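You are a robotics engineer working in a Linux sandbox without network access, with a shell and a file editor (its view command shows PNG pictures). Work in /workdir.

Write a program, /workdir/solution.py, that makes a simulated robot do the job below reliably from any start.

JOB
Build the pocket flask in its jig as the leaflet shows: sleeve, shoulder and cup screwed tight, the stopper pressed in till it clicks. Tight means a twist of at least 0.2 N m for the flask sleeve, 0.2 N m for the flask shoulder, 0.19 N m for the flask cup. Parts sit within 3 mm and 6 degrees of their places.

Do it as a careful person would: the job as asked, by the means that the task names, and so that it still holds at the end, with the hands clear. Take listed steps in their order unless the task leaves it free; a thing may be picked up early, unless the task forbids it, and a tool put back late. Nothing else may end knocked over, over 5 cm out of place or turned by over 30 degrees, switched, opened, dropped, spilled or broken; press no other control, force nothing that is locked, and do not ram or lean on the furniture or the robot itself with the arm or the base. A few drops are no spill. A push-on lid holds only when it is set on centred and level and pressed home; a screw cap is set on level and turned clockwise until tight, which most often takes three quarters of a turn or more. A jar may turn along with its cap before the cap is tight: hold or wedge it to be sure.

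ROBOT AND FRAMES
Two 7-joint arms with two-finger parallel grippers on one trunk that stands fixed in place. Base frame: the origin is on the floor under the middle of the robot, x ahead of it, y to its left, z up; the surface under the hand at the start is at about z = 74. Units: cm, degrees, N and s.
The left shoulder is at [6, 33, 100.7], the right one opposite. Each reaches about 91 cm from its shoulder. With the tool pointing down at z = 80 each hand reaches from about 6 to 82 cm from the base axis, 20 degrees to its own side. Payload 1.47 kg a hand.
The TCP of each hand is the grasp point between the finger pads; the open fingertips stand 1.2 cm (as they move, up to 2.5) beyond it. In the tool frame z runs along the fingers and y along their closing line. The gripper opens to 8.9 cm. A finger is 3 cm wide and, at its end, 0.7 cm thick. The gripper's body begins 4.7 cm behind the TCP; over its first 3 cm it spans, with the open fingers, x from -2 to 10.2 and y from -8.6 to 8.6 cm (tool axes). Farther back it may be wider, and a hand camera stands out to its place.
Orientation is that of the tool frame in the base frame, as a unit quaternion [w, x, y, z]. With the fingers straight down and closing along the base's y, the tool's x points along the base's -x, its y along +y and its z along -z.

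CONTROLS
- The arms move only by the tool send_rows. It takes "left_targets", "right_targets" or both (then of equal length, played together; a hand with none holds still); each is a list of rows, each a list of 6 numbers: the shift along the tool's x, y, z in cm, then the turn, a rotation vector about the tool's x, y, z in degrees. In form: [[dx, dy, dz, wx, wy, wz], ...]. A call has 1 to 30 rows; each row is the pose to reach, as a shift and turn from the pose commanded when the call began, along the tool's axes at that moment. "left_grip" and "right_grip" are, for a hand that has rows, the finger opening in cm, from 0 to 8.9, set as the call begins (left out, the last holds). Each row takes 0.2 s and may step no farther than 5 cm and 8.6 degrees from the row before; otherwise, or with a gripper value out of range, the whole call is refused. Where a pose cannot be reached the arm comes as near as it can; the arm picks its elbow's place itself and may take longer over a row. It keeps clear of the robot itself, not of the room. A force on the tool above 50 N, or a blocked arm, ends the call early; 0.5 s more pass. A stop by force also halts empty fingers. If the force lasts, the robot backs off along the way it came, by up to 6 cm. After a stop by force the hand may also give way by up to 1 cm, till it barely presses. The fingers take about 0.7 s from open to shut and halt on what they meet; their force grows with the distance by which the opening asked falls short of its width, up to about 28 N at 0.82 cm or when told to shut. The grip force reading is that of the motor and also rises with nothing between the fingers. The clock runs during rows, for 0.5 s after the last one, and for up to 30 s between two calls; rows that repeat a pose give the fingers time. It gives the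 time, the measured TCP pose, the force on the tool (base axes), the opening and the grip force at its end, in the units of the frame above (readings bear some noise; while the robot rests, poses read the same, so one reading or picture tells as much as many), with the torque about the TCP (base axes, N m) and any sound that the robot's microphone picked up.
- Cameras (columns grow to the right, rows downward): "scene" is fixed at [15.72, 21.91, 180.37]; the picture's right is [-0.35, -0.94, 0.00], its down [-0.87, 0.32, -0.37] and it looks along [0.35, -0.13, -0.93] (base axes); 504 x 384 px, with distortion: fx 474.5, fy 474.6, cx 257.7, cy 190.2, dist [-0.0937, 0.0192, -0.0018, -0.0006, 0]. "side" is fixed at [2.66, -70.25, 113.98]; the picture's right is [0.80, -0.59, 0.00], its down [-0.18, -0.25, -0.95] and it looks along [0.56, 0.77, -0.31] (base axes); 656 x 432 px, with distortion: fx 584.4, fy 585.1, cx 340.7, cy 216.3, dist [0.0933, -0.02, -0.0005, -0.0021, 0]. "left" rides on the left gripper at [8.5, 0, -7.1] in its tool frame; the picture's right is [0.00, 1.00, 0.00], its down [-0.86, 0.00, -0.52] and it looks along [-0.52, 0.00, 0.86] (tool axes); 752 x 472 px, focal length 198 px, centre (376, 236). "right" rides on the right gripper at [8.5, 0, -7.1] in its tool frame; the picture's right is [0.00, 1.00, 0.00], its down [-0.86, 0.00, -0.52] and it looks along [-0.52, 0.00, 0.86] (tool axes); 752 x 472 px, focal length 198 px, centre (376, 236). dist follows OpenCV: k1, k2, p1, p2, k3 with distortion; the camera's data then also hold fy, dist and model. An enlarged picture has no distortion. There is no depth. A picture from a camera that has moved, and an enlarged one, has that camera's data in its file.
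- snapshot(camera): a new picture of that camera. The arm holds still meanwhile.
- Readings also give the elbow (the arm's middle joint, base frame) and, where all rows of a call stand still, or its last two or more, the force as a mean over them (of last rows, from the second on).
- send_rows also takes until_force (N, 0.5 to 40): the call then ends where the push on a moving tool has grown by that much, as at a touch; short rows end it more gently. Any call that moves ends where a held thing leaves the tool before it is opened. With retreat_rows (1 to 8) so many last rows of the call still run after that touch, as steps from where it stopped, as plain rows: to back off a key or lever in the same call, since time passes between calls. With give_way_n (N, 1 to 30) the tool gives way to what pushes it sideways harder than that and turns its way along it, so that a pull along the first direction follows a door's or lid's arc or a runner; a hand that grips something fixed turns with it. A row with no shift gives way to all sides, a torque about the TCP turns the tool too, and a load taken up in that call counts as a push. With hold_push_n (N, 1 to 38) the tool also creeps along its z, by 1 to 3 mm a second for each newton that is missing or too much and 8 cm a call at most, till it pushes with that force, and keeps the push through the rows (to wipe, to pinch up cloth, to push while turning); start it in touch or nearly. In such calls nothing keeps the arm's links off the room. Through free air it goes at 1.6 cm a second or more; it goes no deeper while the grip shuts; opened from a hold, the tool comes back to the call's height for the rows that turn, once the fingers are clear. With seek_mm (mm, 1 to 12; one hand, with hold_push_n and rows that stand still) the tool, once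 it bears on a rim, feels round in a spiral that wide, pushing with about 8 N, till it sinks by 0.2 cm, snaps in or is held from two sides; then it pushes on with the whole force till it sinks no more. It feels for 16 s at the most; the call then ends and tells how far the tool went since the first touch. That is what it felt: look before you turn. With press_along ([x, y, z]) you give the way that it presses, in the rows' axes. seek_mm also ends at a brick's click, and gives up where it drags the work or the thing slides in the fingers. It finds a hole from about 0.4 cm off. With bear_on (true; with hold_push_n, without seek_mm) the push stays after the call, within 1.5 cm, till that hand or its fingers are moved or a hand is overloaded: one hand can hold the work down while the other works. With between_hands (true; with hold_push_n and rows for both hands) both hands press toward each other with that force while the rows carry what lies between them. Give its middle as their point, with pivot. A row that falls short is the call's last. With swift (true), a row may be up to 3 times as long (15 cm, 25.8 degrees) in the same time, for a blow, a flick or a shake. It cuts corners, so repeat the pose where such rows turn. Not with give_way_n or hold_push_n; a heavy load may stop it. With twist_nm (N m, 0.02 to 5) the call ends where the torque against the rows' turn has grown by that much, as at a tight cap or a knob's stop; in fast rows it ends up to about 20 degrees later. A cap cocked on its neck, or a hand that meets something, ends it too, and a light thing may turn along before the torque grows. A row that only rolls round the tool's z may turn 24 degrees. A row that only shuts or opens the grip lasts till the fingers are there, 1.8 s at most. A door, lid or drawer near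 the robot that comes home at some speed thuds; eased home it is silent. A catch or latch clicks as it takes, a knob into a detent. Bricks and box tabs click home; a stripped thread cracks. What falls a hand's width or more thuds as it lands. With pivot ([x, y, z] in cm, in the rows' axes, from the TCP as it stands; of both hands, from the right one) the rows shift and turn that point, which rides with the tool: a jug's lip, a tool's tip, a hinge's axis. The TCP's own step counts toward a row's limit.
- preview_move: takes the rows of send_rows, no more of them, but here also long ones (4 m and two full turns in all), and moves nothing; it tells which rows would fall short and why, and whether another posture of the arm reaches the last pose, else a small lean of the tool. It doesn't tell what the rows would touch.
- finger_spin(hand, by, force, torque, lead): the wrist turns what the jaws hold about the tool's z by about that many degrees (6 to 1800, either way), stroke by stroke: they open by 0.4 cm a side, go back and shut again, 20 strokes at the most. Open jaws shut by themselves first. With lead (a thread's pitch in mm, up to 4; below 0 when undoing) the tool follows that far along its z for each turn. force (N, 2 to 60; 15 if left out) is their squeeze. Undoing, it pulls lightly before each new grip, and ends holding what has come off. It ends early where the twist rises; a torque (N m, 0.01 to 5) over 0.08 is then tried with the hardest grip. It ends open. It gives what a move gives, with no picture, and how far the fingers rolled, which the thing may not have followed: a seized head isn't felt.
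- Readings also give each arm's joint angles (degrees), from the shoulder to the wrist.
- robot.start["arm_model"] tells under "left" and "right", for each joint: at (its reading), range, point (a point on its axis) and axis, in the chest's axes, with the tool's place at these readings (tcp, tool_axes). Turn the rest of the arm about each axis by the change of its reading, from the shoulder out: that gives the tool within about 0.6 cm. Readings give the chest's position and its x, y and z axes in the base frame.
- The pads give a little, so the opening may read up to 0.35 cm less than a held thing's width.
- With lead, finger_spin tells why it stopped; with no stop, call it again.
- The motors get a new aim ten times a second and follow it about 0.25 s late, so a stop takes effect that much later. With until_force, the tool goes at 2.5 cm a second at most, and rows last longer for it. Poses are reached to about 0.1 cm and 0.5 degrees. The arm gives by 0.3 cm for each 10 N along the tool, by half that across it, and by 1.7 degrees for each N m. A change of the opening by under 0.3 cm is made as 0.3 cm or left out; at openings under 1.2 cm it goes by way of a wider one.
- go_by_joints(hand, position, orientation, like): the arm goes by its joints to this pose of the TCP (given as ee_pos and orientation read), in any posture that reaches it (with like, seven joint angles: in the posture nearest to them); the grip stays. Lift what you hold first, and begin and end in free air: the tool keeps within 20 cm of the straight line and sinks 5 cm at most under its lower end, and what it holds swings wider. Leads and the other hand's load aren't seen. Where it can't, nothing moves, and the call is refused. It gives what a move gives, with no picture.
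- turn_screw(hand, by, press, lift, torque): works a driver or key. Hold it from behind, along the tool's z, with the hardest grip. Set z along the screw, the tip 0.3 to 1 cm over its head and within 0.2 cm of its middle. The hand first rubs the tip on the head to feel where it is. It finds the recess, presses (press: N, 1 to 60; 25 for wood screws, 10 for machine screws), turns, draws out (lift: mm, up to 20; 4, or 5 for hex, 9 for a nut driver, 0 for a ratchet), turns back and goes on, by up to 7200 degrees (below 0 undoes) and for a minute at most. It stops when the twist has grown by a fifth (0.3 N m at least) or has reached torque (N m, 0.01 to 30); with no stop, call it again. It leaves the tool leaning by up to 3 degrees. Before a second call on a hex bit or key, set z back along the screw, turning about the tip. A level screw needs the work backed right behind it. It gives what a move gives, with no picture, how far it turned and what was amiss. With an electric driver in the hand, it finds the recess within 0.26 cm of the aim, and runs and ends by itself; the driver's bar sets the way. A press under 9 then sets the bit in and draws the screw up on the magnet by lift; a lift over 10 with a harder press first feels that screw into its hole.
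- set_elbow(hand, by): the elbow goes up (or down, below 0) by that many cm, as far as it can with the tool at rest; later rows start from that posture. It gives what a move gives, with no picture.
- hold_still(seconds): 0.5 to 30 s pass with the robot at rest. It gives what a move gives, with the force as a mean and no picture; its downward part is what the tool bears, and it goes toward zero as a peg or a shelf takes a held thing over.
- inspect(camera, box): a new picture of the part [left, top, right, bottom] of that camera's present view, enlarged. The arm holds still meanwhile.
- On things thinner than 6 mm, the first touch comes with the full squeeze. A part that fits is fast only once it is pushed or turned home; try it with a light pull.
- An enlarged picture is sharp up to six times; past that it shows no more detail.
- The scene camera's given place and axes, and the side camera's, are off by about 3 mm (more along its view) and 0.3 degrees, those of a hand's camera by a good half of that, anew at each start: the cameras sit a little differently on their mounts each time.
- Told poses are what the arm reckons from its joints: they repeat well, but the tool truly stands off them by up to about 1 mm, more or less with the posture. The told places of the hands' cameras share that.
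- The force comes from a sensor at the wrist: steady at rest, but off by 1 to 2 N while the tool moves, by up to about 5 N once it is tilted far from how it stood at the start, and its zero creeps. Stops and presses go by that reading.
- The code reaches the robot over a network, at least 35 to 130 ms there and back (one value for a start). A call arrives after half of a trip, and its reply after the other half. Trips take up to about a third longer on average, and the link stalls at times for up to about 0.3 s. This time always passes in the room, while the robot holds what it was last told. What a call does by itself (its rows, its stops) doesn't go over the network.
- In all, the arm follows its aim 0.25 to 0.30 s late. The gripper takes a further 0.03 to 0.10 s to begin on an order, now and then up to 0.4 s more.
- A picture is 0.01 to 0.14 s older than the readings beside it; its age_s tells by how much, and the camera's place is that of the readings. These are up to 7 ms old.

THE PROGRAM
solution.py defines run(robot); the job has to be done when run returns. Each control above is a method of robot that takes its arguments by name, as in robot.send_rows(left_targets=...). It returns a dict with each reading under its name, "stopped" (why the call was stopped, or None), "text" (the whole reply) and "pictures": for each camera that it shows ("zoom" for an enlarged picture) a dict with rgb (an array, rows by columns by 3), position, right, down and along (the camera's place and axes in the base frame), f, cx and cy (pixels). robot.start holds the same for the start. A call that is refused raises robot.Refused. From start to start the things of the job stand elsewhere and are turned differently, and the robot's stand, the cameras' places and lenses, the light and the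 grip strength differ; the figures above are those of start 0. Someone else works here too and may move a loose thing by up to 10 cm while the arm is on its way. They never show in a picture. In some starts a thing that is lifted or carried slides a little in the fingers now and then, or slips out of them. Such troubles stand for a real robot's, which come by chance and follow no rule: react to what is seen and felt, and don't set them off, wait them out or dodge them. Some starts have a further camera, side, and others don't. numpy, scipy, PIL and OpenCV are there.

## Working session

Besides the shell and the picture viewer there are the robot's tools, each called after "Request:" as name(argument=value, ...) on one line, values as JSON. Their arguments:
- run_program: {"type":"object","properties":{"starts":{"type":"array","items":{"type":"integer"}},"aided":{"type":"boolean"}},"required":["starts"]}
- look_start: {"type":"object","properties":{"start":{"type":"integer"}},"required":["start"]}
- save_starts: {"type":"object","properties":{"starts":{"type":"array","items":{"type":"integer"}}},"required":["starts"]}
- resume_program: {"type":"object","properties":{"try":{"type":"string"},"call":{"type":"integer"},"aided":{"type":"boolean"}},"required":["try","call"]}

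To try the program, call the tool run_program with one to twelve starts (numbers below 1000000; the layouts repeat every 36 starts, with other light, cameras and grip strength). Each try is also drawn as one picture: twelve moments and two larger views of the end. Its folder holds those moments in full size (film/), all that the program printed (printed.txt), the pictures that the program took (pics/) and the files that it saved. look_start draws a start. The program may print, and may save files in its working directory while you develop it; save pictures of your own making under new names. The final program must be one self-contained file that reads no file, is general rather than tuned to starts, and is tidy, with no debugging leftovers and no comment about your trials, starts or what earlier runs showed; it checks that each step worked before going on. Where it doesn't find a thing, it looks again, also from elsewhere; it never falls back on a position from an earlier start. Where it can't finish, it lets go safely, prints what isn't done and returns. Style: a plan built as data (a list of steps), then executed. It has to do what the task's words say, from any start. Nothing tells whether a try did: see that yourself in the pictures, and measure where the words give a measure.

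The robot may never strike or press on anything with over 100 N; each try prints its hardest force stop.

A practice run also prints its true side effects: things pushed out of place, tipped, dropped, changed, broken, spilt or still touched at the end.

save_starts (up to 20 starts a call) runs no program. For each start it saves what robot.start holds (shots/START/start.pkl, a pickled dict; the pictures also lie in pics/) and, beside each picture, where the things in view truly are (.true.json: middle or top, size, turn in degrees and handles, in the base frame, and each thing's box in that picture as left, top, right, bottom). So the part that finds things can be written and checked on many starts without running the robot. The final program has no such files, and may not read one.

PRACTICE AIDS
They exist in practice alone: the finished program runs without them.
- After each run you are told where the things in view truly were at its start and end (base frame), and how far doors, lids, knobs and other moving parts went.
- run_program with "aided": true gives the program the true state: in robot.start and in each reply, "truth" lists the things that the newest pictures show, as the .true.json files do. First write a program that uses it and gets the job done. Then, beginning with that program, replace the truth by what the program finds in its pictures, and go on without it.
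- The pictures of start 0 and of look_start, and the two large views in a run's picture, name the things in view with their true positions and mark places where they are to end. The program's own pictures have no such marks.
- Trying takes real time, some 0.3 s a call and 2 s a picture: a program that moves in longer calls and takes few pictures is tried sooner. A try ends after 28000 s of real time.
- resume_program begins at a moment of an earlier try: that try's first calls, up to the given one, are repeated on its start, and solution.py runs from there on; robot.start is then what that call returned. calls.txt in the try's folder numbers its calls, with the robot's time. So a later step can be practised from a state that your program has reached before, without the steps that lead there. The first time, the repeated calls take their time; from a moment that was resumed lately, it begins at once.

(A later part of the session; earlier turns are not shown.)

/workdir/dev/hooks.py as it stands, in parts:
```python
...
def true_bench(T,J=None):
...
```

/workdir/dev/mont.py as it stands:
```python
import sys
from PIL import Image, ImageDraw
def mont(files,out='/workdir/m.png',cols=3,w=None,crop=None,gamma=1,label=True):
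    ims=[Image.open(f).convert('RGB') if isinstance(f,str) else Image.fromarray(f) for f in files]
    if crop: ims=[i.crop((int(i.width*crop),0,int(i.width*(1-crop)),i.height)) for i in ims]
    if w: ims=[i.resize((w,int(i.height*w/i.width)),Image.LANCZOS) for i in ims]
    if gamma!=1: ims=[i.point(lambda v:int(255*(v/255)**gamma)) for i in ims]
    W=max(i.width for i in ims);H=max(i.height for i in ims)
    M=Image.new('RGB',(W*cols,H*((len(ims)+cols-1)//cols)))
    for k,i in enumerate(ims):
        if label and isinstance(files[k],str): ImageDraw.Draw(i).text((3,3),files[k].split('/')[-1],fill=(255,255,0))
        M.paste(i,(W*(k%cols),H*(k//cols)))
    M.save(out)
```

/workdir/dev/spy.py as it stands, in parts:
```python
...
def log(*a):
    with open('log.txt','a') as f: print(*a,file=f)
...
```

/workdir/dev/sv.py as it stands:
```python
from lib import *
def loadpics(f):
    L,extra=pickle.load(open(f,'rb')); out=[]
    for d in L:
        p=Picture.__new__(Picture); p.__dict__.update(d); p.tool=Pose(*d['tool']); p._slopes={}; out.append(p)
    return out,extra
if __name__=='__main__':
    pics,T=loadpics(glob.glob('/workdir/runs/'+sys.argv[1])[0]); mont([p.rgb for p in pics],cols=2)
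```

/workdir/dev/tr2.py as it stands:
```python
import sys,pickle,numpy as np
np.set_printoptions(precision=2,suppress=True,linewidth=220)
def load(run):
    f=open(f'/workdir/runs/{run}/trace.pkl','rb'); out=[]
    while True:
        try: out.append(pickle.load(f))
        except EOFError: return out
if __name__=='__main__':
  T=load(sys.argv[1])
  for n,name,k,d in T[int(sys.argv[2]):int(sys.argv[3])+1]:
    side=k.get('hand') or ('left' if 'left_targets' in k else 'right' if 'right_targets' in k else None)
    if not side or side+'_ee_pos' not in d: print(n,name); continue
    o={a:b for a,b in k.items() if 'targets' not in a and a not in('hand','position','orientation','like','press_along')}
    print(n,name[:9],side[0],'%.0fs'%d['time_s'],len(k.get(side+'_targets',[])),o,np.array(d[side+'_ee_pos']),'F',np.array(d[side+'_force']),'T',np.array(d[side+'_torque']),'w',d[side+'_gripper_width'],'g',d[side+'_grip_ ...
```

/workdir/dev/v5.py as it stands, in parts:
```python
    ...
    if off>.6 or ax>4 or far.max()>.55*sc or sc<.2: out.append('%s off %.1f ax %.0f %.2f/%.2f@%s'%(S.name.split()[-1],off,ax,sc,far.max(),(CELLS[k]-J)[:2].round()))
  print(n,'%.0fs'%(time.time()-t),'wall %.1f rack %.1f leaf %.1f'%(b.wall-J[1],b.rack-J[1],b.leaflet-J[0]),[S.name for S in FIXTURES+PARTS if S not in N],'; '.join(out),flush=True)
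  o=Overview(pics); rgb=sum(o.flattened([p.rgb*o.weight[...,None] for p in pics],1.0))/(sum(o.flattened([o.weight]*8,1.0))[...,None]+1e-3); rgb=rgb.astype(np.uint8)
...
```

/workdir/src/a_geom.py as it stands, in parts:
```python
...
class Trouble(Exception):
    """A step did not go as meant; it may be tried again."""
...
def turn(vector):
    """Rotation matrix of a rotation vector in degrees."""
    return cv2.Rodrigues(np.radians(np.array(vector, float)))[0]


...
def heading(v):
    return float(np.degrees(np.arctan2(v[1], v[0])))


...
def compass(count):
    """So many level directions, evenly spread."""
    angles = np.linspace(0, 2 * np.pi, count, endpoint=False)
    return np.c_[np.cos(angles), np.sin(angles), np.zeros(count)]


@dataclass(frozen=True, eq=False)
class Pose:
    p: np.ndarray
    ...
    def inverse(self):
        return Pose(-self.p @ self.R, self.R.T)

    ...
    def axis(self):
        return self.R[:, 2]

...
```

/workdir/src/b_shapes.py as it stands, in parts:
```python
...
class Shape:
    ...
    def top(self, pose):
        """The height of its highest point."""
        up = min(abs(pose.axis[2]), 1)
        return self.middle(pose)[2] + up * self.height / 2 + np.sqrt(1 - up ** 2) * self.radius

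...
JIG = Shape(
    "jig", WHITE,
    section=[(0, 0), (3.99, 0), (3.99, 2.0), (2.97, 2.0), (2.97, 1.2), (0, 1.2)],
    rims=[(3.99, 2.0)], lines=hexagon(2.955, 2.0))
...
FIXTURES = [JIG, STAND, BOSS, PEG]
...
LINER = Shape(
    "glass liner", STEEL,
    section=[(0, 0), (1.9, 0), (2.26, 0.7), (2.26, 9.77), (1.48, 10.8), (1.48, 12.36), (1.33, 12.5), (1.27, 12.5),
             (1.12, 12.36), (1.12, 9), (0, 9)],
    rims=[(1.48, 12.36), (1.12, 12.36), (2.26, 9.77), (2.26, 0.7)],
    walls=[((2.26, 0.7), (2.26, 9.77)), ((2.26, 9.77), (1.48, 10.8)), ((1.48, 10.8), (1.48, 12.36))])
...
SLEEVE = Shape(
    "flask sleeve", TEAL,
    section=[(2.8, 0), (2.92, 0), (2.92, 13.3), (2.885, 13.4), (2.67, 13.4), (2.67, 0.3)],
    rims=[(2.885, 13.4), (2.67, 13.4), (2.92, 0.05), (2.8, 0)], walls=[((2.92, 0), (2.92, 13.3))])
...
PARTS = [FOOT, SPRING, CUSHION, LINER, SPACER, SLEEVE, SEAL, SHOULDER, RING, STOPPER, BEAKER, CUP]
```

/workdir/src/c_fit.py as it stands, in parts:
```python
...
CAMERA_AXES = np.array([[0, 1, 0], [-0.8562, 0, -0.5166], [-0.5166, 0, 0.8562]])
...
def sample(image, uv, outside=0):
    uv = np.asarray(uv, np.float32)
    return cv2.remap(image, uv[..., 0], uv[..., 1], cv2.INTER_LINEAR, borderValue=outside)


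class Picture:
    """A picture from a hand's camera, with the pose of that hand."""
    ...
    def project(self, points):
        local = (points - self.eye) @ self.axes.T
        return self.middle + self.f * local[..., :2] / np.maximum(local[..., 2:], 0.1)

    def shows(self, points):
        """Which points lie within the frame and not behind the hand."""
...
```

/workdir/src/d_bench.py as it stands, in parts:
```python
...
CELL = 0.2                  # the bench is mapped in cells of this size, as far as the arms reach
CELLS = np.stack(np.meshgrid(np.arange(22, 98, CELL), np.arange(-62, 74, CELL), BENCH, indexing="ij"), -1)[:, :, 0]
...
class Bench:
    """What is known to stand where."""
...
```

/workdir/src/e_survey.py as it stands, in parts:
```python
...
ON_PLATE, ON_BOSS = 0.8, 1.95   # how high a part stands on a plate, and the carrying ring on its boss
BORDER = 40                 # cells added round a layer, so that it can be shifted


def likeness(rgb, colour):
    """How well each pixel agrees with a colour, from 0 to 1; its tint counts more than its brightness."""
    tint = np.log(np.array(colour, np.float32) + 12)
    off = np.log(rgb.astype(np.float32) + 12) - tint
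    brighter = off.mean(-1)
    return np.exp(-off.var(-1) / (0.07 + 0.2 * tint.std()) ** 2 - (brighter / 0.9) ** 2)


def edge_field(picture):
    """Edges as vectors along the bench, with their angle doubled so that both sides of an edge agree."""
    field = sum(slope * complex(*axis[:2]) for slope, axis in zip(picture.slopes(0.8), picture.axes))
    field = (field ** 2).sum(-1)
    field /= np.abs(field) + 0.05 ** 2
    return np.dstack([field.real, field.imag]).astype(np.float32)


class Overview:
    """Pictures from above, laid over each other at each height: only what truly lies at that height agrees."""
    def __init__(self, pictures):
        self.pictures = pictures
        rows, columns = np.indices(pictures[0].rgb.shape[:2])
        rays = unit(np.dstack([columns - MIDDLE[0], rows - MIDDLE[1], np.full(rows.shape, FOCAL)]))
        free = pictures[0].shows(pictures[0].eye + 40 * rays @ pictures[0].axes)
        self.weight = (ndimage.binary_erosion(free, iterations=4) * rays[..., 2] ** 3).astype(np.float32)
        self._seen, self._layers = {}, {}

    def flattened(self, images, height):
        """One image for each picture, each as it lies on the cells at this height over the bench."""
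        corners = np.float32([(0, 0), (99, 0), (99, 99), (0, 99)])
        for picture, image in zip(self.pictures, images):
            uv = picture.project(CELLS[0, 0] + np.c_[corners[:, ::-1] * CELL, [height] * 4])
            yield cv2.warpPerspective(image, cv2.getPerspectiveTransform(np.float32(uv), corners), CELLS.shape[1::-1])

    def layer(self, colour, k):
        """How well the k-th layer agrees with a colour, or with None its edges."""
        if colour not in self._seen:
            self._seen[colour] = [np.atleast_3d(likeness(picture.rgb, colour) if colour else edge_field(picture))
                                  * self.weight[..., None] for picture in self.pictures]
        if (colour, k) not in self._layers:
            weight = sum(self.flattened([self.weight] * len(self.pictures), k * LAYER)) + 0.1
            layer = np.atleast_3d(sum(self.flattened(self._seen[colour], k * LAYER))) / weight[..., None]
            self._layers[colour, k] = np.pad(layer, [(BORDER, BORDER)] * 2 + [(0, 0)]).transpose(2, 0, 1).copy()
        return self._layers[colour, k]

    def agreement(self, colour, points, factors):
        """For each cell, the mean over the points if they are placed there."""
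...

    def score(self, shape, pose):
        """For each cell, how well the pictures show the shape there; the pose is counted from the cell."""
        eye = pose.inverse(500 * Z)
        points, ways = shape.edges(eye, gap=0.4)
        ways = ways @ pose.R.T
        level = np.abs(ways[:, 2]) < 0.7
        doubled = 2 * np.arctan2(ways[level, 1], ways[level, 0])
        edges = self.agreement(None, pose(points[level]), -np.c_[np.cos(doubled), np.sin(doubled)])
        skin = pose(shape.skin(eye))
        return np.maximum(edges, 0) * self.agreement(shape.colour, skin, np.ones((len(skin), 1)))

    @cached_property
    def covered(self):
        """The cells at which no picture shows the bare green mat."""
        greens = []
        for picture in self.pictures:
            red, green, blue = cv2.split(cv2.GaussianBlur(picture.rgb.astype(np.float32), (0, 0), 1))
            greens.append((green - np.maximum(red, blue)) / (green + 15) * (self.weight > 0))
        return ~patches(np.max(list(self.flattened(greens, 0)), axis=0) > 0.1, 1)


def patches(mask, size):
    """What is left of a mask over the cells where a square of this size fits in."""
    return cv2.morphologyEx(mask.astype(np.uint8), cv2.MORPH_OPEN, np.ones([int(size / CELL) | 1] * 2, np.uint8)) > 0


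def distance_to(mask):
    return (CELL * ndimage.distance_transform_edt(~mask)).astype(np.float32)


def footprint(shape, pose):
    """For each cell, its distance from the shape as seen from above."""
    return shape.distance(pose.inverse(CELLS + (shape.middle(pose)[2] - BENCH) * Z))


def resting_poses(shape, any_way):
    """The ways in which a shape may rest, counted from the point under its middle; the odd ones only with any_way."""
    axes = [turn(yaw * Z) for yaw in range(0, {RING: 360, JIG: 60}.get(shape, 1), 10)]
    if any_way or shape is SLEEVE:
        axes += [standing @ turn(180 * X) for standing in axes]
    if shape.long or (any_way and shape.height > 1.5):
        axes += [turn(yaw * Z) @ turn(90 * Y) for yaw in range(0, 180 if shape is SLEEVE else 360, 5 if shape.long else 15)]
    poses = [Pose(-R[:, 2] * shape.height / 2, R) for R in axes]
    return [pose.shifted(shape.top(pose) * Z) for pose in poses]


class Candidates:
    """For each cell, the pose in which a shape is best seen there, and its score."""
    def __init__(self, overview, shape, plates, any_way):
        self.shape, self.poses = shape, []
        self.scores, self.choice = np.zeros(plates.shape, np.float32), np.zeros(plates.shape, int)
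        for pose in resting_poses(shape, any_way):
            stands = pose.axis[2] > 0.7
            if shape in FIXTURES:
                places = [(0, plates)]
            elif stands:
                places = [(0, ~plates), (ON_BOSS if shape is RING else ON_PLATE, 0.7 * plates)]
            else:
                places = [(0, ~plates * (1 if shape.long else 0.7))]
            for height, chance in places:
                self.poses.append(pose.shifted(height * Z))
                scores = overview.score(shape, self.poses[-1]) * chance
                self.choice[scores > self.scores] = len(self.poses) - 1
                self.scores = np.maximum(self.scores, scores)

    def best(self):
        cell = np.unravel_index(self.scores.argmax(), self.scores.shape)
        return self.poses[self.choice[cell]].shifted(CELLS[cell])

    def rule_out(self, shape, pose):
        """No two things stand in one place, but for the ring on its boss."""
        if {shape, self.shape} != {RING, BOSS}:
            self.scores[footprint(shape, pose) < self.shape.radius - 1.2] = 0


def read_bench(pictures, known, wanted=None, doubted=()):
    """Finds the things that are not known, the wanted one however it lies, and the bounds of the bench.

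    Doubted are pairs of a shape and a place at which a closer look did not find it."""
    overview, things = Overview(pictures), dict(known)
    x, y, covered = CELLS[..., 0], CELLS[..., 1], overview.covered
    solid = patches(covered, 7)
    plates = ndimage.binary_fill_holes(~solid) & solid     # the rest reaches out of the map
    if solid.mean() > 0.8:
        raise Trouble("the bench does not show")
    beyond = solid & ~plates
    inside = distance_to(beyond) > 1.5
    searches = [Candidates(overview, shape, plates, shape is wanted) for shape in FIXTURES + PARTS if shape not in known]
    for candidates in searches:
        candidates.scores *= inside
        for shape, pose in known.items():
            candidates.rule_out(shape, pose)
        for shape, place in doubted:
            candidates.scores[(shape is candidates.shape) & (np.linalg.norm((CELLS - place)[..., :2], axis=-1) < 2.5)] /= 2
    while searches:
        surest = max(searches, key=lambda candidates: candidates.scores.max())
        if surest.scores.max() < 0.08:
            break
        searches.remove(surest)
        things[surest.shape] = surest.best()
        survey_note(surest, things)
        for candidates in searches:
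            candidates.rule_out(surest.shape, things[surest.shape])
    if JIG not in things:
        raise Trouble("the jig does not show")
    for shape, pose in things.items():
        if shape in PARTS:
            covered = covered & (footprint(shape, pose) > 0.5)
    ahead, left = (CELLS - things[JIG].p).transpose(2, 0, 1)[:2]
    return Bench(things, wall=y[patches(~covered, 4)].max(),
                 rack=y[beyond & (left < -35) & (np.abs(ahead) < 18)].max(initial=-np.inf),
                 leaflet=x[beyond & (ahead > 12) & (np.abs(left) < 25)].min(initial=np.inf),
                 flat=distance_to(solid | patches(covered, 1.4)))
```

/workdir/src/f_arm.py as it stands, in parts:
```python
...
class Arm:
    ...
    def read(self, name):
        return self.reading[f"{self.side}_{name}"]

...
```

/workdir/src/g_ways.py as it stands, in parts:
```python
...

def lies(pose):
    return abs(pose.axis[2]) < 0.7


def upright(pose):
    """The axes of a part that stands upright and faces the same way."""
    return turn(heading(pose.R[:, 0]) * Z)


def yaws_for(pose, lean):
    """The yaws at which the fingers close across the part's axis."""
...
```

```bash
cd /workdir && python3 - <<'EOF'
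import re
p='src/e_survey.py'; s=open(p).read()
old=s[s.index("    def score(self, shape, pose):"):s.index("    @cached_property\n    def covered")]
new='''    def score(self, shape, pose):
        """For each cell, how well the pictures show the shape there; the pose is counted from the cell."""
        eye = pose.inverse(500 * Z)
        lowest = shape.top(pose) - 1 if shape.long and not lies(pose) else -1   # steep walls mirror the mat
        points, ways = shape.edges(eye, gap=0.4)
        points, ways, skin = pose(points), ways @ pose.R.T, pose(shape.skin(eye))
        level, skin = (np.abs(ways[:, 2]) < 0.7) & (points[:, 2] > lowest), skin[skin[:, 2] > lowest]
        doubled = 2 * np.arctan2(ways[level, 1], ways[level, 0])
        edges = self.agreement(None, points[level], -np.c_[np.cos(doubled), np.sin(doubled)])
        return np.maximum(edges, 0) * self.agreement(shape.colour, skin, np.ones((len(skin), 1)))

'''
s=s.replace(old,new)
s=s.replace('''    if any_way or shape is SLEEVE:
        axes +=''','''    if any_way and not shape.long:
        axes +=''')
s=s[:s.index("def read_bench")]+'''def read_bench(pictures, known, wanted=None, doubted=()):
    """Finds the things that are not known, the wanted one however it lies, and the bounds of the bench.

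    Doubted are pairs of a shape and a place at which a closer look did not find it."""
    overview, things = Overview(pictures), dict(known)
    x, y, covered = CELLS[..., 0], CELLS[..., 1], overview.covered
    solid = patches(covered, 6.4)
    plates = ndimage.binary_fill_holes(~solid) & solid
    beyond = solid & ~plates    # what is not mat and reaches out of the map
    if JIG not in things:
        jig = Candidates(overview, JIG, plates, False)
        if jig.scores.max() < 0.15:
            raise Trouble("the jig does not show")
        things[JIG] = jig.best()
    ahead, left = (CELLS - things[JIG].p).transpose(2, 0, 1)[:2]
    bench = Bench(things, wall=y[patches(~covered, 4)].max(initial=things[JIG].p[1]),
                  rack=y[beyond & (left < -35) & (np.abs(ahead) < 18)].max(initial=-np.inf),
                  leaflet=x[beyond & (ahead > 12) & (np.abs(left) < 25)].min(initial=np.inf))
    searches = [Candidates(overview, shape, plates, shape is wanted) for shape in FIXTURES + PARTS if shape not in things]
    for candidates in searches:
        candidates.scores *= (distance_to(beyond) > 1.5) & (x < bench.leaflet + 10)
        for shape, pose in things.items():
            candidates.rule_out(shape, pose)
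        for shape, place in doubted:
            candidates.scores[(shape is candidates.shape) & (np.linalg.norm((CELLS - place)[..., :2], axis=-1) < 2.5)] *= 0.6
    while searches:
        surest = max(searches, key=lambda candidates: candidates.scores.max())
        if surest.scores.max() < 0.08:
            break
        searches.remove(surest)
        things[surest.shape] = surest.best()
        survey_note(surest, things)
        for candidates in searches:
            candidates.rule_out(surest.shape, things[surest.shape])
    for shape, pose in things.items():
        if shape in PARTS:
            covered = covered & (footprint(shape, pose) > 0.8)
    bench.flat = distance_to(solid | patches(covered, 1.4))
    return bench
'''
s=s.replace('''            stands = pose.axis[2] > 0.7
            if shape in FIXTURES:
                places = [(0, plates)]
            elif stands:''','''            if shape in FIXTURES:
                places = [(0, plates)]
            elif pose.axis[2] > 0.7:''')
open(p,'w').write(s)
p='src/g_ways.py'; s=open(p).read()
blk='''def lies(pose):
    return abs(pose.axis[2]) < 0.7


def upright(pose):
    """The axes of a part that stands upright and faces the same way."""
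    return turn(heading(pose.R[:, 0]) * Z)


'''
s=s.replace(blk,''); open(p,'w').write(s)
p='src/a_geom.py'; s=open(p).read()
s=s.replace('''@dataclass(frozen=True, eq=False)
class Stance:''',blk+'''@dataclass(frozen=True, eq=False)
class Stance:''')
open(p,'w').write(s)
EOF
cd dev; sed -i "s/\[S.name for S in FIXTURES+PARTS if S not in N\]/[S.name for S in FIXTURES+PARTS if S not in b.things]/" v5.py; (python3 v5.py '016*/survey0*' '018_start3*/survey*' '018_start48/survey*' > /tmp/a.txt &  python3 v5.py '018_start[567]*/survey*' > /tmp/b.txt; wait); cat /tmp/a.txt /tmp/b.txt
```

```text
10 17s wall 53.4 rack -49.2 leaf 19.7 [] liner off 16.8 ax 0 0.25/0.25@[12.  3.]
16 18s wall 53.2 rack -49.0 leaf 21.7 [] foot off 0.7 ax 0 0.28/0.01@[14. 24.]
4 17s wall 53.8 rack -49.8 leaf 20.7 [] stopper off 0.4 ax 0 0.19/0.02@[ 14. -60.]
7 18s wall 53.6 rack -48.8 leaf 19.9 [] liner off 0.2 ax 0 0.41/0.23@[19.  8.]
37 18s wall 54.0 rack -49.8 leaf 17.3 ['round stand'] spring off 0.3 ax 0 0.35/0.22@[ 2. 14.]
38 17s wall 53.6 rack -49.0 leaf 22.1 [] spring off 0.2 ax 0 0.32/0.21@[  6. -16.]
48 18s wall 54.4 rack -49.4 leaf 21.3 [] peg off 0.0 ax 0 0.46/0.27@[-5. -5.]; spring off 0.4 ax 0 0.24/0.18@[-4.  5.]
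57 18s wall 53.8 rack -49.0 leaf 22.3 [] spring off 0.9 ax 0 0.31/0.14@[-4. -4.]
59 18s wall 53.8 rack -48.6 leaf 22.5 [] 
60 17s wall 54.4 rack -49.0 leaf 18.3 [] 
62 18s wall 53.6 rack -48.6 leaf 16.1 [] 
65 18s wall 53.6 rack -49.2 leaf 19.5 [] sleeve off 0.1 ax 88 0.45/0.11@[-21.  16.]; liner off 0.1 ax 90 0.32/0.12@[13.  2.]; spring off 0.0 ax 0 0.21/0.13@[ 2. 19.]
69 17s wall 54.4 rack -49.6 leaf 16.5 [] liner off 0.7 ax 91 0.22/0.18@[10. 19.]; seal off 0.4 ax 0 0.13/0.12@[-4. -4.]
71 18s wall 54.0 rack -49.0 leaf 18.5 [] peg off 0.0 ax 0 0.55/0.33@[ 5. -5.]; spring off 0.4 ax 0 0.21/0.17@[-4.  5.]
```

```bash
cd /workdir/dev; cat > v7.py <<'EOF'
from sv import *
exec(open('hooks.py').read().split('def tpose')[1].join(['def tpose','']).split('def keep')[0],globals())
ims=[]
for f in sorted(glob.glob('/workdir/runs/016_start10/survey0*')+glob.glob('/workdir/runs/016_start7/survey0*')):
    pics,T=loadpics(f); tb=true_bench(T); o=Overview(pics); po=tb.things[LINER]; J=tb.things[JIG].p
    i,j=np.round((po.p-CELLS[0,0])[:2]/CELL).astype(int)
    sc=o.score(LINER,Pose(np.zeros(3))); print(po.p-J,sc[i-2:i+3,j-2:j+3].max())
    for n in range(4):
        k=np.unravel_index(sc.argmax(),sc.shape); print('  ',CELLS[k]-J,sc.max()); sc[np.linalg.norm(CELLS-CELLS[k],axis=-1)<3]=0
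    rgb=sum(o.flattened([p.rgb*o.weight[...,None] for p in pics],12.4))/(sum(o.flattened([o.weight]*8,12.4))[...,None]+1e-3)
    ims.append(np.ascontiguousarray(rgb.astype(np.uint8)[::-1,::-1]))
    w=sum(o.flattened([o.weight]*8,12.4)); ims.append(np.dstack([np.clip(w*80,0,255).astype(np.uint8)[::-1,::-1]]*3))
mont(ims,cols=2)
EOF
python3 v7.py
```

```text
[11.55  3.3   0.  ] 0.24769424
   [-0.45 -8.6   0.  ] 0.25994542
   [11.55  3.4   0.  ] 0.24769424
   [18.95 -0.8   0.  ] 0.2205824
   [27.55 -1.6   0.  ] 0.18799879
[ -3.45 -19.     0.  ] 0.4128706
   [ -3.25 -19.     0.  ] 0.4128706
   [27.15 10.4   0.  ] 0.30622777
   [18.75  8.    0.  ] 0.2283554
   [28.15  2.4   0.  ] 0.18876542
```

View /workdir/m.png

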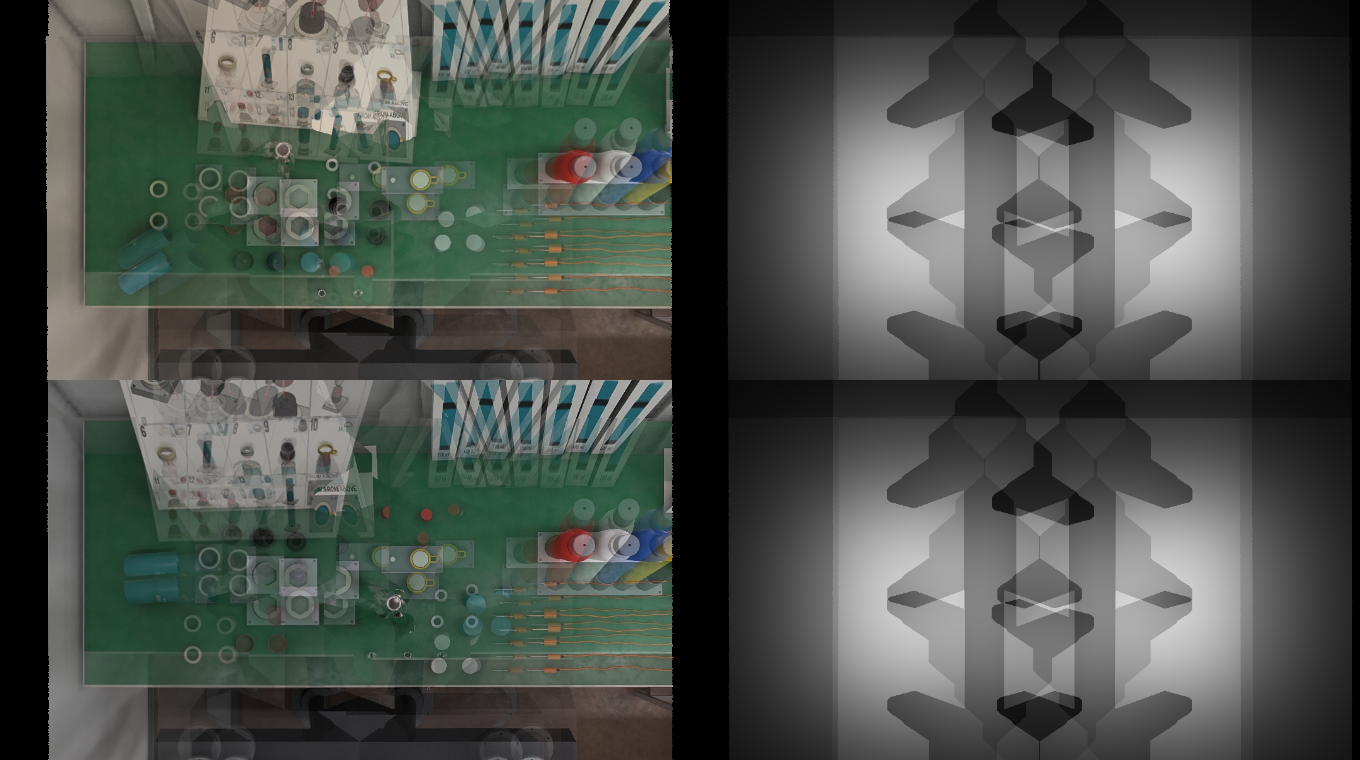

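```bash
cd /workdir/dev; cat > v11.py <<'EOF'
from sv import *
def pics(L,op):
    out=[]
    for sg,x,y in L:
        st=Stance(np.array([x,y,101.]),180+90*sg,31); A=CAMERA_AXES@st.pose.R.T
        out.append(Picture(dict(rgb=np.zeros((472,752,3),np.uint8),right=A[0],down=A[1],along=A[2],f=198,cx=376,cy=236),st.p,op))
    return out
area=(CELLS[...,0]>31)&(CELLS[...,0]<84)&(CELLS[...,1]>-46)&(CELLS[...,1]<56)
ims=[]
A=[(1,x,y) for x in(44,64) for y in(28,4)]+[(-1,x,y) for x in(44,64) for y in(-26,0)]
B=[(1,x,y) for x in(42,54,66) for y in(28,4)]+[(-1,x,y) for x in(42,54,66) for y in(-26,0)]
C=[(1,42,28),(1,64,28),(1,54,16),(1,64,4),(1,42,4),(-1,42,-26),(-1,64,-26),(-1,54,-13),(-1,64,0),(-1,42,0)]
D=[(1,42,28),(1,66,28),(1,54,16),(1,66,4),(1,42,4),(-1,42,-26),(-1,66,-26),(-1,54,-16),(-1,66,-6),(-1,42,-6)]
for nm,L,op in(('A',A,8.9),('A',A,2),('B',B,8.9),('B',B,2),('C',C,8.9),('C',C,2),('D',D,8.9),('D',D,2)):
    P=pics(L,op); o=Overview(P); r=[]
    for h in(1,12.4):
        W=np.array(list(o.flattened([o.weight]*len(P),h))); share=W.max(0)/(W.sum(0)+.1); r+=[np.percentile(share[area],[50,90,99,100])]
    print(nm,op,*r); ims.append(np.dstack([np.clip(share*255,0,255).astype(np.uint8)[::-1,::-1]]*3))
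mont(ims,cols=2,w=500)
EOF
python3 v11.py
```

```text
A 8.9 [0.354 0.433 0.575 0.618] [0.466 0.634 0.677 0.892]
A 2 [0.385 0.486 0.575 0.597] [0.486 0.636 0.676 0.685]
B 8.9 [0.245 0.302 0.412 0.439] [0.34  0.465 0.513 0.523]
B 2 [0.264 0.315 0.416 0.48 ] [0.349 0.464 0.513 0.523]
C 8.9 [0.287 0.35  0.45  0.504] [0.383 0.535 0.616 0.862]
C 2 [0.309 0.402 0.509 0.555] [0.397 0.535 0.612 0.638]
D 8.9 [0.287 0.353 0.456 0.523] [0.396 0.54  0.687 0.874]
D 2 [0.316 0.433 0.53  0.571] [0.41  0.545 0.63  0.663]
```

```bash
cd /workdir/dev; cat > v12.py <<'EOF'
from sv import *
exec(open('hooks.py').read().split('def tpose')[1].join(['def tpose','']).split('def keep')[0],globals())
for f in sorted(glob.glob('/workdir/runs/016*/survey0*')+glob.glob('/workdir/runs/018*/survey*')):
    pics,T=loadpics(f); tb=true_bench(T); J=tb.things[JIG]; out=[]
    for p in (pics[2],pics[3],pics[6],pics[7]):
        pts=J(3.5*compass(40)+2*Z); pts=pts[p.shows(pts)]
        w=np.median(sample(p.rgb,p.project(pts)[None])[0],0) if len(pts)>8 else np.zeros(3)
        px=p.rgb.reshape(-1,3).astype(float); g=px[(px[:,1]-px[:,[0,2]].max(1))/(px[:,1]+15)>.1]
        out.append('%s %s'%(w.astype(int),np.median(g,0).astype(int)))
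    print(f.split('/')[-2],*out,sep=' | ')
EOF
python3 v12.py
```

```text
016_start10 | [175 164 151] [37 67 45] | [196 183 166] [48 87 58] | [210 205 195] [52 95 67] | [199 193 183] [52 99 69]
016_start16 | [178 177 179] [38 75 57] | [193 192 195] [36 73 55] | [164 165 168] [43 86 66] | [0 0 0] [43 87 66]
016_start4 | [241 228 222] [49 84 61] | [213 200 192] [45 79 57] | [206 205 202] [ 57 105  78] | [206 205 201] [51 99 73]
016_start7 | [157 155 153] [33 63 46] | [148 145 142] [35 69 50] | [197 193 190] [46 88 65] | [157 153 149] [39 77 56]
018_start37 | [179 171 156] [38 68 46] | [204 195 180] [40 74 49] | [157 152 140] [38 72 49] | [185 179 165] [38 74 50]
018_start38 | [187 180 176] [36 68 48] | [179 173 168] [33 63 45] | [181 176 172] [40 77 56] | [194 189 185] [39 77 56]
018_start48 | [220 209 196] [42 75 52] | [176 166 155] [41 74 51] | [200 187 172] [57 96 67] | [201 187 173] [56 96 66]
018_start57 | [193 189 186] [39 73 53] | [163 160 154] [42 80 58] | [196 196 189] [49 92 67] | [186 185 179] [46 89 64]
018_start59 | [185 176 167] [36 66 46] | [197 188 178] [37 68 47] | [182 172 164] [45 80 57] | [198 187 180] [41 77 54]
018_start60 | [191 190 189] [36 70 52] | [205 205 202] [39 77 56] | [195 193 187] [46 87 62] | [210 209 200] [44 87 62]
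018_start62 | [202 205 214] [38 76 59] | [191 193 199] [43 85 66] | [184 185 189] [44 88 67] | [200 201 206] [42 87 66]
018_start65 | [224 220 210] [47 88 62] | [255 255 253] [ 56 106  75] | [231 229 220] [ 63 117  84] | [254 254 246] [ 58 113  80]
018_start69 | [174 172 171] [34 65 48] | [191 190 190] [36 70 51] | [189 186 179] [47 90 64] | [222 219 211] [48 94 67]
018_start71 | [172 161 151] [39 68 47] | [157 146 137] [39 70 48] | [223 211 198] [ 59 102  72] | [200 189 177] [ 57 103  72]
```

```bash
cd /workdir && python3 - <<'EOF'
p='src/e_survey.py'; s=open(p).read()
s=s.replace('''def likeness(rgb, colour):
    """How well each pixel agrees with a colour, from 0 to 1; its tint counts more than its brightness."""
    tint = np.log(np.array(colour, np.float32) + 12)
    off = np.log(rgb.astype(np.float32) + 12) - tint
''','''def shows_mat(rgb):
    """Which pixels show the green mat."""
    red, green, blue = cv2.split(cv2.GaussianBlur(rgb.astype(np.float32), (0, 0), 1))
    return green - np.maximum(red, blue) > 0.1 * (green + 15)


def balanced(rgb):
    """The picture without the cast of the light, which the mat tells."""
    mat = rgb[shows_mat(rgb)] + 1.0
    cast = np.median(mat[:, 2] / mat[:, 0]) / MAT_BLUE_TO_RED if len(mat) else 1.0
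    return (rgb * cast ** np.array([0.5, 0, -0.5])).astype(np.float32)


def likeness(rgb, colour):
    """How well each pixel agrees with a colour, from 0 to 1; its tint counts more than its brightness."""
    tint = np.log(np.array(colour, np.float32) + 12)
    off = np.log(rgb + 12) - tint
''')
s=s.replace('''BORDER = 40                 # cells added round a layer, so that it can be shifted
''','''BORDER = 40                 # cells added round a layer, so that it can be shifted
MAT_BLUE_TO_RED = 1.45
''')
s=s.replace('''        self.pictures = pictures
''','''        self.pictures, self.colours = pictures, [balanced(picture.rgb) for picture in pictures]
''')
s=s.replace('''[np.atleast_3d(likeness(picture.rgb, colour) if colour else edge_field(picture))
                                  * self.weight[..., None] for picture in self.pictures]''','''[np.atleast_3d(likeness(rgb, colour) if colour else edge_field(picture))
                                  * self.weight[..., None] for picture, rgb in zip(self.pictures, self.colours)]''')
a=s.index("        greens = []"); b=s.index("def patches")
s=s[:a]+'''        mats = [shows_mat(rgb) * np.sign(self.weight) for rgb in self.colours]
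        return ~patches(np.max(list(self.flattened(mats, 0)), axis=0) > 0.5, 1)


'''+s[b:]
open(p,'w').write(s)
EOF
cd dev; (python3 v5.py '016*/survey0*' '018_start3*/survey*' '018_start48/survey*' > /tmp/a.txt &  python3 v5.py '018_start[567]*/survey*' > /tmp/b.txt; wait); cat /tmp/a.txt /tmp/b.txt; python3 v5.py '018_start37/survey*' '018_start69/survey*'
```

```text
10 18s wall 53.2 rack -49.2 leaf 19.7 [] liner off 0.1 ax 0 0.42/0.27@[19. -1.]
16 18s wall 53.2 rack -49.0 leaf 21.7 [] foot off 0.7 ax 0 0.28/0.01@[14. 24.]
4 19s wall 53.8 rack -49.8 leaf 20.5 [] stopper off 0.4 ax 0 0.15/0.02@[ 14. -60.]
7 19s wall 53.6 rack -48.8 leaf 19.9 [] 
37 18s wall 54.0 rack -49.8 leaf 17.3 [] 
38 17s wall 53.6 rack -49.0 leaf 21.9 [] spring off 0.2 ax 0 0.27/0.17@[  6. -16.]
48 18s wall 54.4 rack -49.2 leaf 21.3 [] liner off 0.2 ax 0 0.35/0.22@[ 19. -15.]; spring off 0.5 ax 0 0.18/0.10@[  6. -28.]
57 18s wall 53.8 rack -49.0 leaf 22.1 [] spring off 0.4 ax 0 0.16/0.10@[  6. -28.]
59 18s wall 53.8 rack -48.4 leaf 22.5 [] 
60 19s wall 54.4 rack -48.8 leaf 18.3 [] spring off 0.2 ax 0 0.29/0.17@[17. 24.]
62 18s wall 53.6 rack -48.6 leaf 16.1 [] 
65 18s wall 53.6 rack -49.0 leaf 19.3 [] sleeve off 0.1 ax 88 0.49/0.12@[-21.  16.]; liner off 0.1 ax 90 0.35/0.13@[13.  2.]; spring off 0.2 ax 0 0.16/0.09@[  6. -28.]
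69 18s wall 54.2 rack -49.4 leaf 16.3 [] spring off 0.3 ax 0 0.32/0.23@[11.  2.]; liner off 0.4 ax 91 0.24/0.18@[10. 19.]; seal off 0.4 ax 0 0.14/0.09@[-4. -4.]
71 18s wall 54.0 rack -48.8 leaf 18.5 [] spring off 0.4 ax 0 0.14/0.10@[-4.  5.]
37 18s wall 54.0 rack -49.8 leaf 17.3 [] 
69 18s wall 54.2 rack -49.4 leaf 16.3 [] spring off 0.3 ax 0 0.32/0.23@[11.  2.]; liner off 0.4 ax 91 0.24/0.18@[10. 19.]; seal off 0.4 ax 0 0.14/0.09@[-4. -4.]
```

View /workdir/m.png

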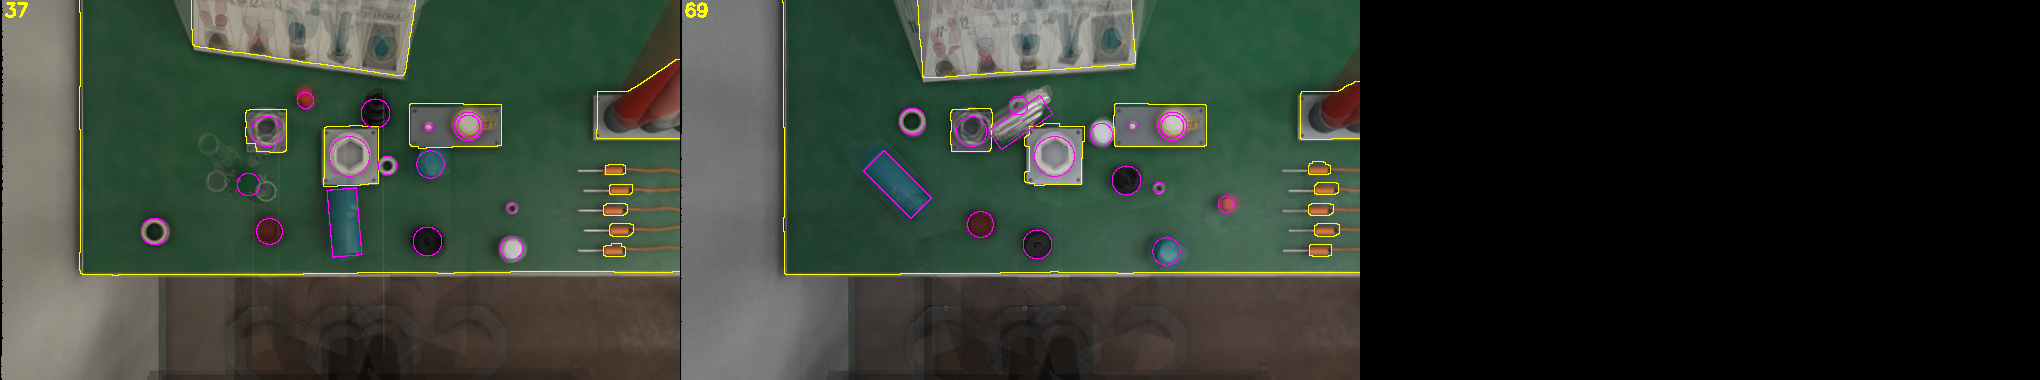

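```bash
cd /workdir/dev; cat > v13.py <<'EOF'
from sv import *
import lib
lib.survey_note=lambda *a:None
C={}
for f in sorted(glob.glob('/workdir/runs/016*/survey0*')+glob.glob('/workdir/runs/018*/survey*'))[int(sys.argv[1])::2]:
    pics,T=loadpics(f); b=read_bench(pics,{}); cols=[balanced(p.rgb) for p in pics]
    for S,po in b.things.items():
        sk=po(S.skin(po.inverse(po.p+500*Z)))
        if S.long and not lies(po): sk=sk[sk[:,2]>S.top(po)-1]
        v=[]
        for p,c in zip(pics,cols):
            q=sk[p.shows(sk)]
            if len(q) and np.linalg.norm((p.eye-po.p)[:2])<30: v.append(sample(c,p.project(q)[None])[0])
        if v: C.setdefault(S.name+(' lying' if lies(po) else ''),[]).append(np.median(np.concatenate(v),0))
pickle.dump(C,open('/tmp/C%s.pkl'%sys.argv[1],'wb'))
EOF
python3 v13.py 0 & python3 v13.py 1; wait; python3 - <<'EOF'
import pickle,numpy as np
np.set_printoptions(precision=2,suppress=True)
A,B=[pickle.load(open(f'/tmp/C{i}.pkl','rb')) for i in(0,1)]
for k in {**A,**B}:
    v=np.array(A.get(k,[])+B.get(k,[])); l=np.log(v+12); t=l-l.mean(1,keepdims=True)
    print(k,len(v),np.median(v,0).round(),'tint sd',t.std(0),'bright sd %.2f'%l.mean(1).std())
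EOF
```

```text
jig 14 [157. 160. 167.] tint sd [0.01 0.01 0.02] bright sd 0.09
boss for the carrying ring 14 [198. 206. 208.] tint sd [0.02 0.01 0.01] bright sd 0.09
spacer ring 14 [166. 166. 156.] tint sd [0.01 0.01 0.01] bright sd 0.10
peg 14 [188. 197. 203.] tint sd [0.02 0.01 0.01] bright sd 0.08
flask sleeve lying 14 [ 42.  95. 108.] tint sd [0.01 0.01 0.01] bright sd 0.07
flask cup 14 [ 61. 119. 139.] tint sd [0.05 0.02 0.03] bright sd 0.13
liner cushion 14 [75. 37. 35.] tint sd [0.03 0.01 0.02] bright sd 0.09
glass liner 12 [141. 142. 146.] tint sd [0.02 0.01 0.01] bright sd 0.04
round stand 14 [103. 105. 107.] tint sd [0.01 0.01 0.01] bright sd 0.15
flask foot 14 [21. 25. 26.] tint sd [0.02 0.02 0.01] bright sd 0.20
inner beaker 14 [197. 204. 221.] tint sd [0.01 0.01 0.01] bright sd 0.08
flask shoulder 14 [33. 37. 38.] tint sd [0.02 0.02 0.01] bright sd 0.17
carrying ring 14 [180. 157.  79.] tint sd [0.02 0.02 0.03] bright sd 0.10
neck seal 14 [143. 154. 160.] tint sd [0.02 0.01 0.01] bright sd 0.19
flask stopper 14 [157.  62.  59.] tint sd [0.1  0.05 0.06] bright sd 0.18
foot spring 14 [ 95. 109. 110.] tint sd [0.02 0.03 0.02] bright sd 0.16
glass liner lying 2 [154. 155. 157.] tint sd [0.01 0.   0.  ] bright sd 0.05
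```

```bash
cd /workdir; grep -h -A0 "grip" runs/016_start{4,10,16}/log.txt | awk '{print $3,$4,$5}' | tr '\n' ';' ; echo; cat dev/t6.py; python3 - <<'EOF'
import sys; sys.path.insert(0,'dev')
from tr2 import load
T=load('016_start10')
for n,name,k,d in T:
    if d.get('heard'): print(n,name,d['heard'])
print(T[155][3]['text'][:600])
EOF
```

```text
from lib import *
exec(open('/workdir/dev/hooks.py').read())
class R:
    def __init__(s,n): s.start=pickle.load(open(f'/workdir/shots/{n}/start.pkl','rb')); s.truth=truth(n)
for n in map(int,sys.argv[1:]):
    r=R(n); b=Builder(r); b.bench=true_bench(r.truth); b.arms[0].outermost=b.bench.wall-13.5; out=[]
    for st in PLAN:
        for _ in range(3):
            if b.bench.things[st.part].axis[2]>.7: break
            w=way_to_right(b.bench,b.arms,st)
            if not w: out.append('NONE-right'); b.bench.things[st.part]=Pose(b.jig.p+[-12,10,0]); break
            out.append('(%s%d %.1f %s)'%(w.arm.side[0],w.lean,w.cost,'lay' if lies(w.goal) else 'up')); b.bench.things[st.part]=w.goal
        goal=Pose(b.jig.p+st.seat*Z)
        w=choose_way(b.bench,b.arms,st,[goal],b.built,b.top+1.7-goal.p[2])
        out.append(st.part.name.split()[-1][:4]+(':%s%d/%.1f'%(w.arm.side[0],w.lean,w.cost) if w else ':NONE'))
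        b.bench.things[st.part]=goal; b.built.append(st.part)
    print(n,' '.join(out),flush=True)
355 send_rows snap
time_s: 344.0
left_ee_pos: [68.04, 17.26, 86.81]
left_orientation: [0.002, -0.342, 0.94, 0.001]
left_force: [0.3, 0.1, 3.1]
left_mean force: [0.21, 0.13, 1.4]
left_torque: [-0.08, 0.0, 0.0]
left_gripper_width: 3.56
left_grip_force: 6.1
left_joint angles: [36.3, 42.9, -31.9, 78.1, 23.1, 65.4, -138.3]
left_elbow: [26.31, 21.49, 119.09]
right_ee_pos: [46.01, -27.05, 102.96]
right_orientation: [-0.001, 0.709, 0.705, 0.002]
right_force: [0.0, 0.2, 0.5]
right_mean force: [0.07, 0.14, 0.18]
right_torque: [-0.03, 0.01, 0.0]
right_gripper_width: 3.16
right_grip_force: 0.0
right_joint angles: [-40.6, -2
```

```bash
cd /workdir; python3 - <<'EOF'
import sys; sys.path.insert(0,'dev')
from tr2 import load
for run in('016_start4','016_start10','016_start16'):
  T=load(run); out=[]
  for i,(n,name,k,d) in enumerate(T):
    for s in('left','right'):
        if name=='send_rows' and s+'_grip' in k and len(k[s+'_targets'])==4 and abs(k[s+'_targets'][0][2])<1e-6 and k[s+'_grip']<T[i-1][3].get(s+'_gripper_width',0):
            e=T[i+1][3]; out.append('%.2f>%.2f(%.0f)>%.2f'%(k[s+'_grip'],d[s+'_gripper_width'],d[s+'_grip_force'],e.get(s+'_gripper_width',0)))
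  print(run,*out)
EOF
```

```text
016_start4 4.86>5.80(22)>5.80 1.06>2.04(25)>2.04 4.28>4.52(5)>4.48 3.62>4.48(27)>4.48 4.34>5.24(23)>5.24 4.94>5.88(23)>5.88 4.94>5.88(23)>5.88 7.04>7.00(0)>7.00 2.80>2.80(1)>2.80 4.86>5.75(28)>5.75 6.96>6.87(0)>6.87 4.84>5.80(25)>5.80 2.30>3.12(27)>3.12 3.52>4.52(26)>4.52 4.56>5.56(26)>5.56
016_start10 4.86>5.80(28)>5.80 1.06>2.08(24)>2.08 4.28>4.49(5)>4.49 4.28>5.32(28)>5.32 4.28>4.49(5)>4.49 4.28>5.28(27)>5.28 3.62>4.52(22)>3.56 3.62>4.49(24)>4.49 4.34>5.16(25)>5.16 4.94>5.88(25)>5.88 4.94>5.84(27)>5.84 7.04>6.96(0)>6.96 2.80>2.79(2)>2.76 2.80>2.83(1)>2.83 4.86>5.72(22)>5.72 6.96>6.84(0)>6.84 4.84>5.76(23)>5.76 2.30>3.16(24)>3.16 3.52>4.52(25)>4.52 4.56>5.56(25)>5.56
016_start16 4.86>5.75(23)>5.75 1.06>2.08(24)>2.08 4.28>4.43(4)>4.43 3.62>4.56(24)>4.56 4.34>5.17(27)>5.17 4.94>5.88(22)>5.88 4.94>5.84(27)>5.84 7.04>6.99(0)>6.99 2.80>2.83(1)>2.83 4.86>5.75(24)>5.75 6.96>6.93(0)>6.93 4.84>5.71(28)>5.71 2.30>3.19(27)>3.19 3.52>4.47(25)>4.47 4.56>5.52(25)>5.52
```

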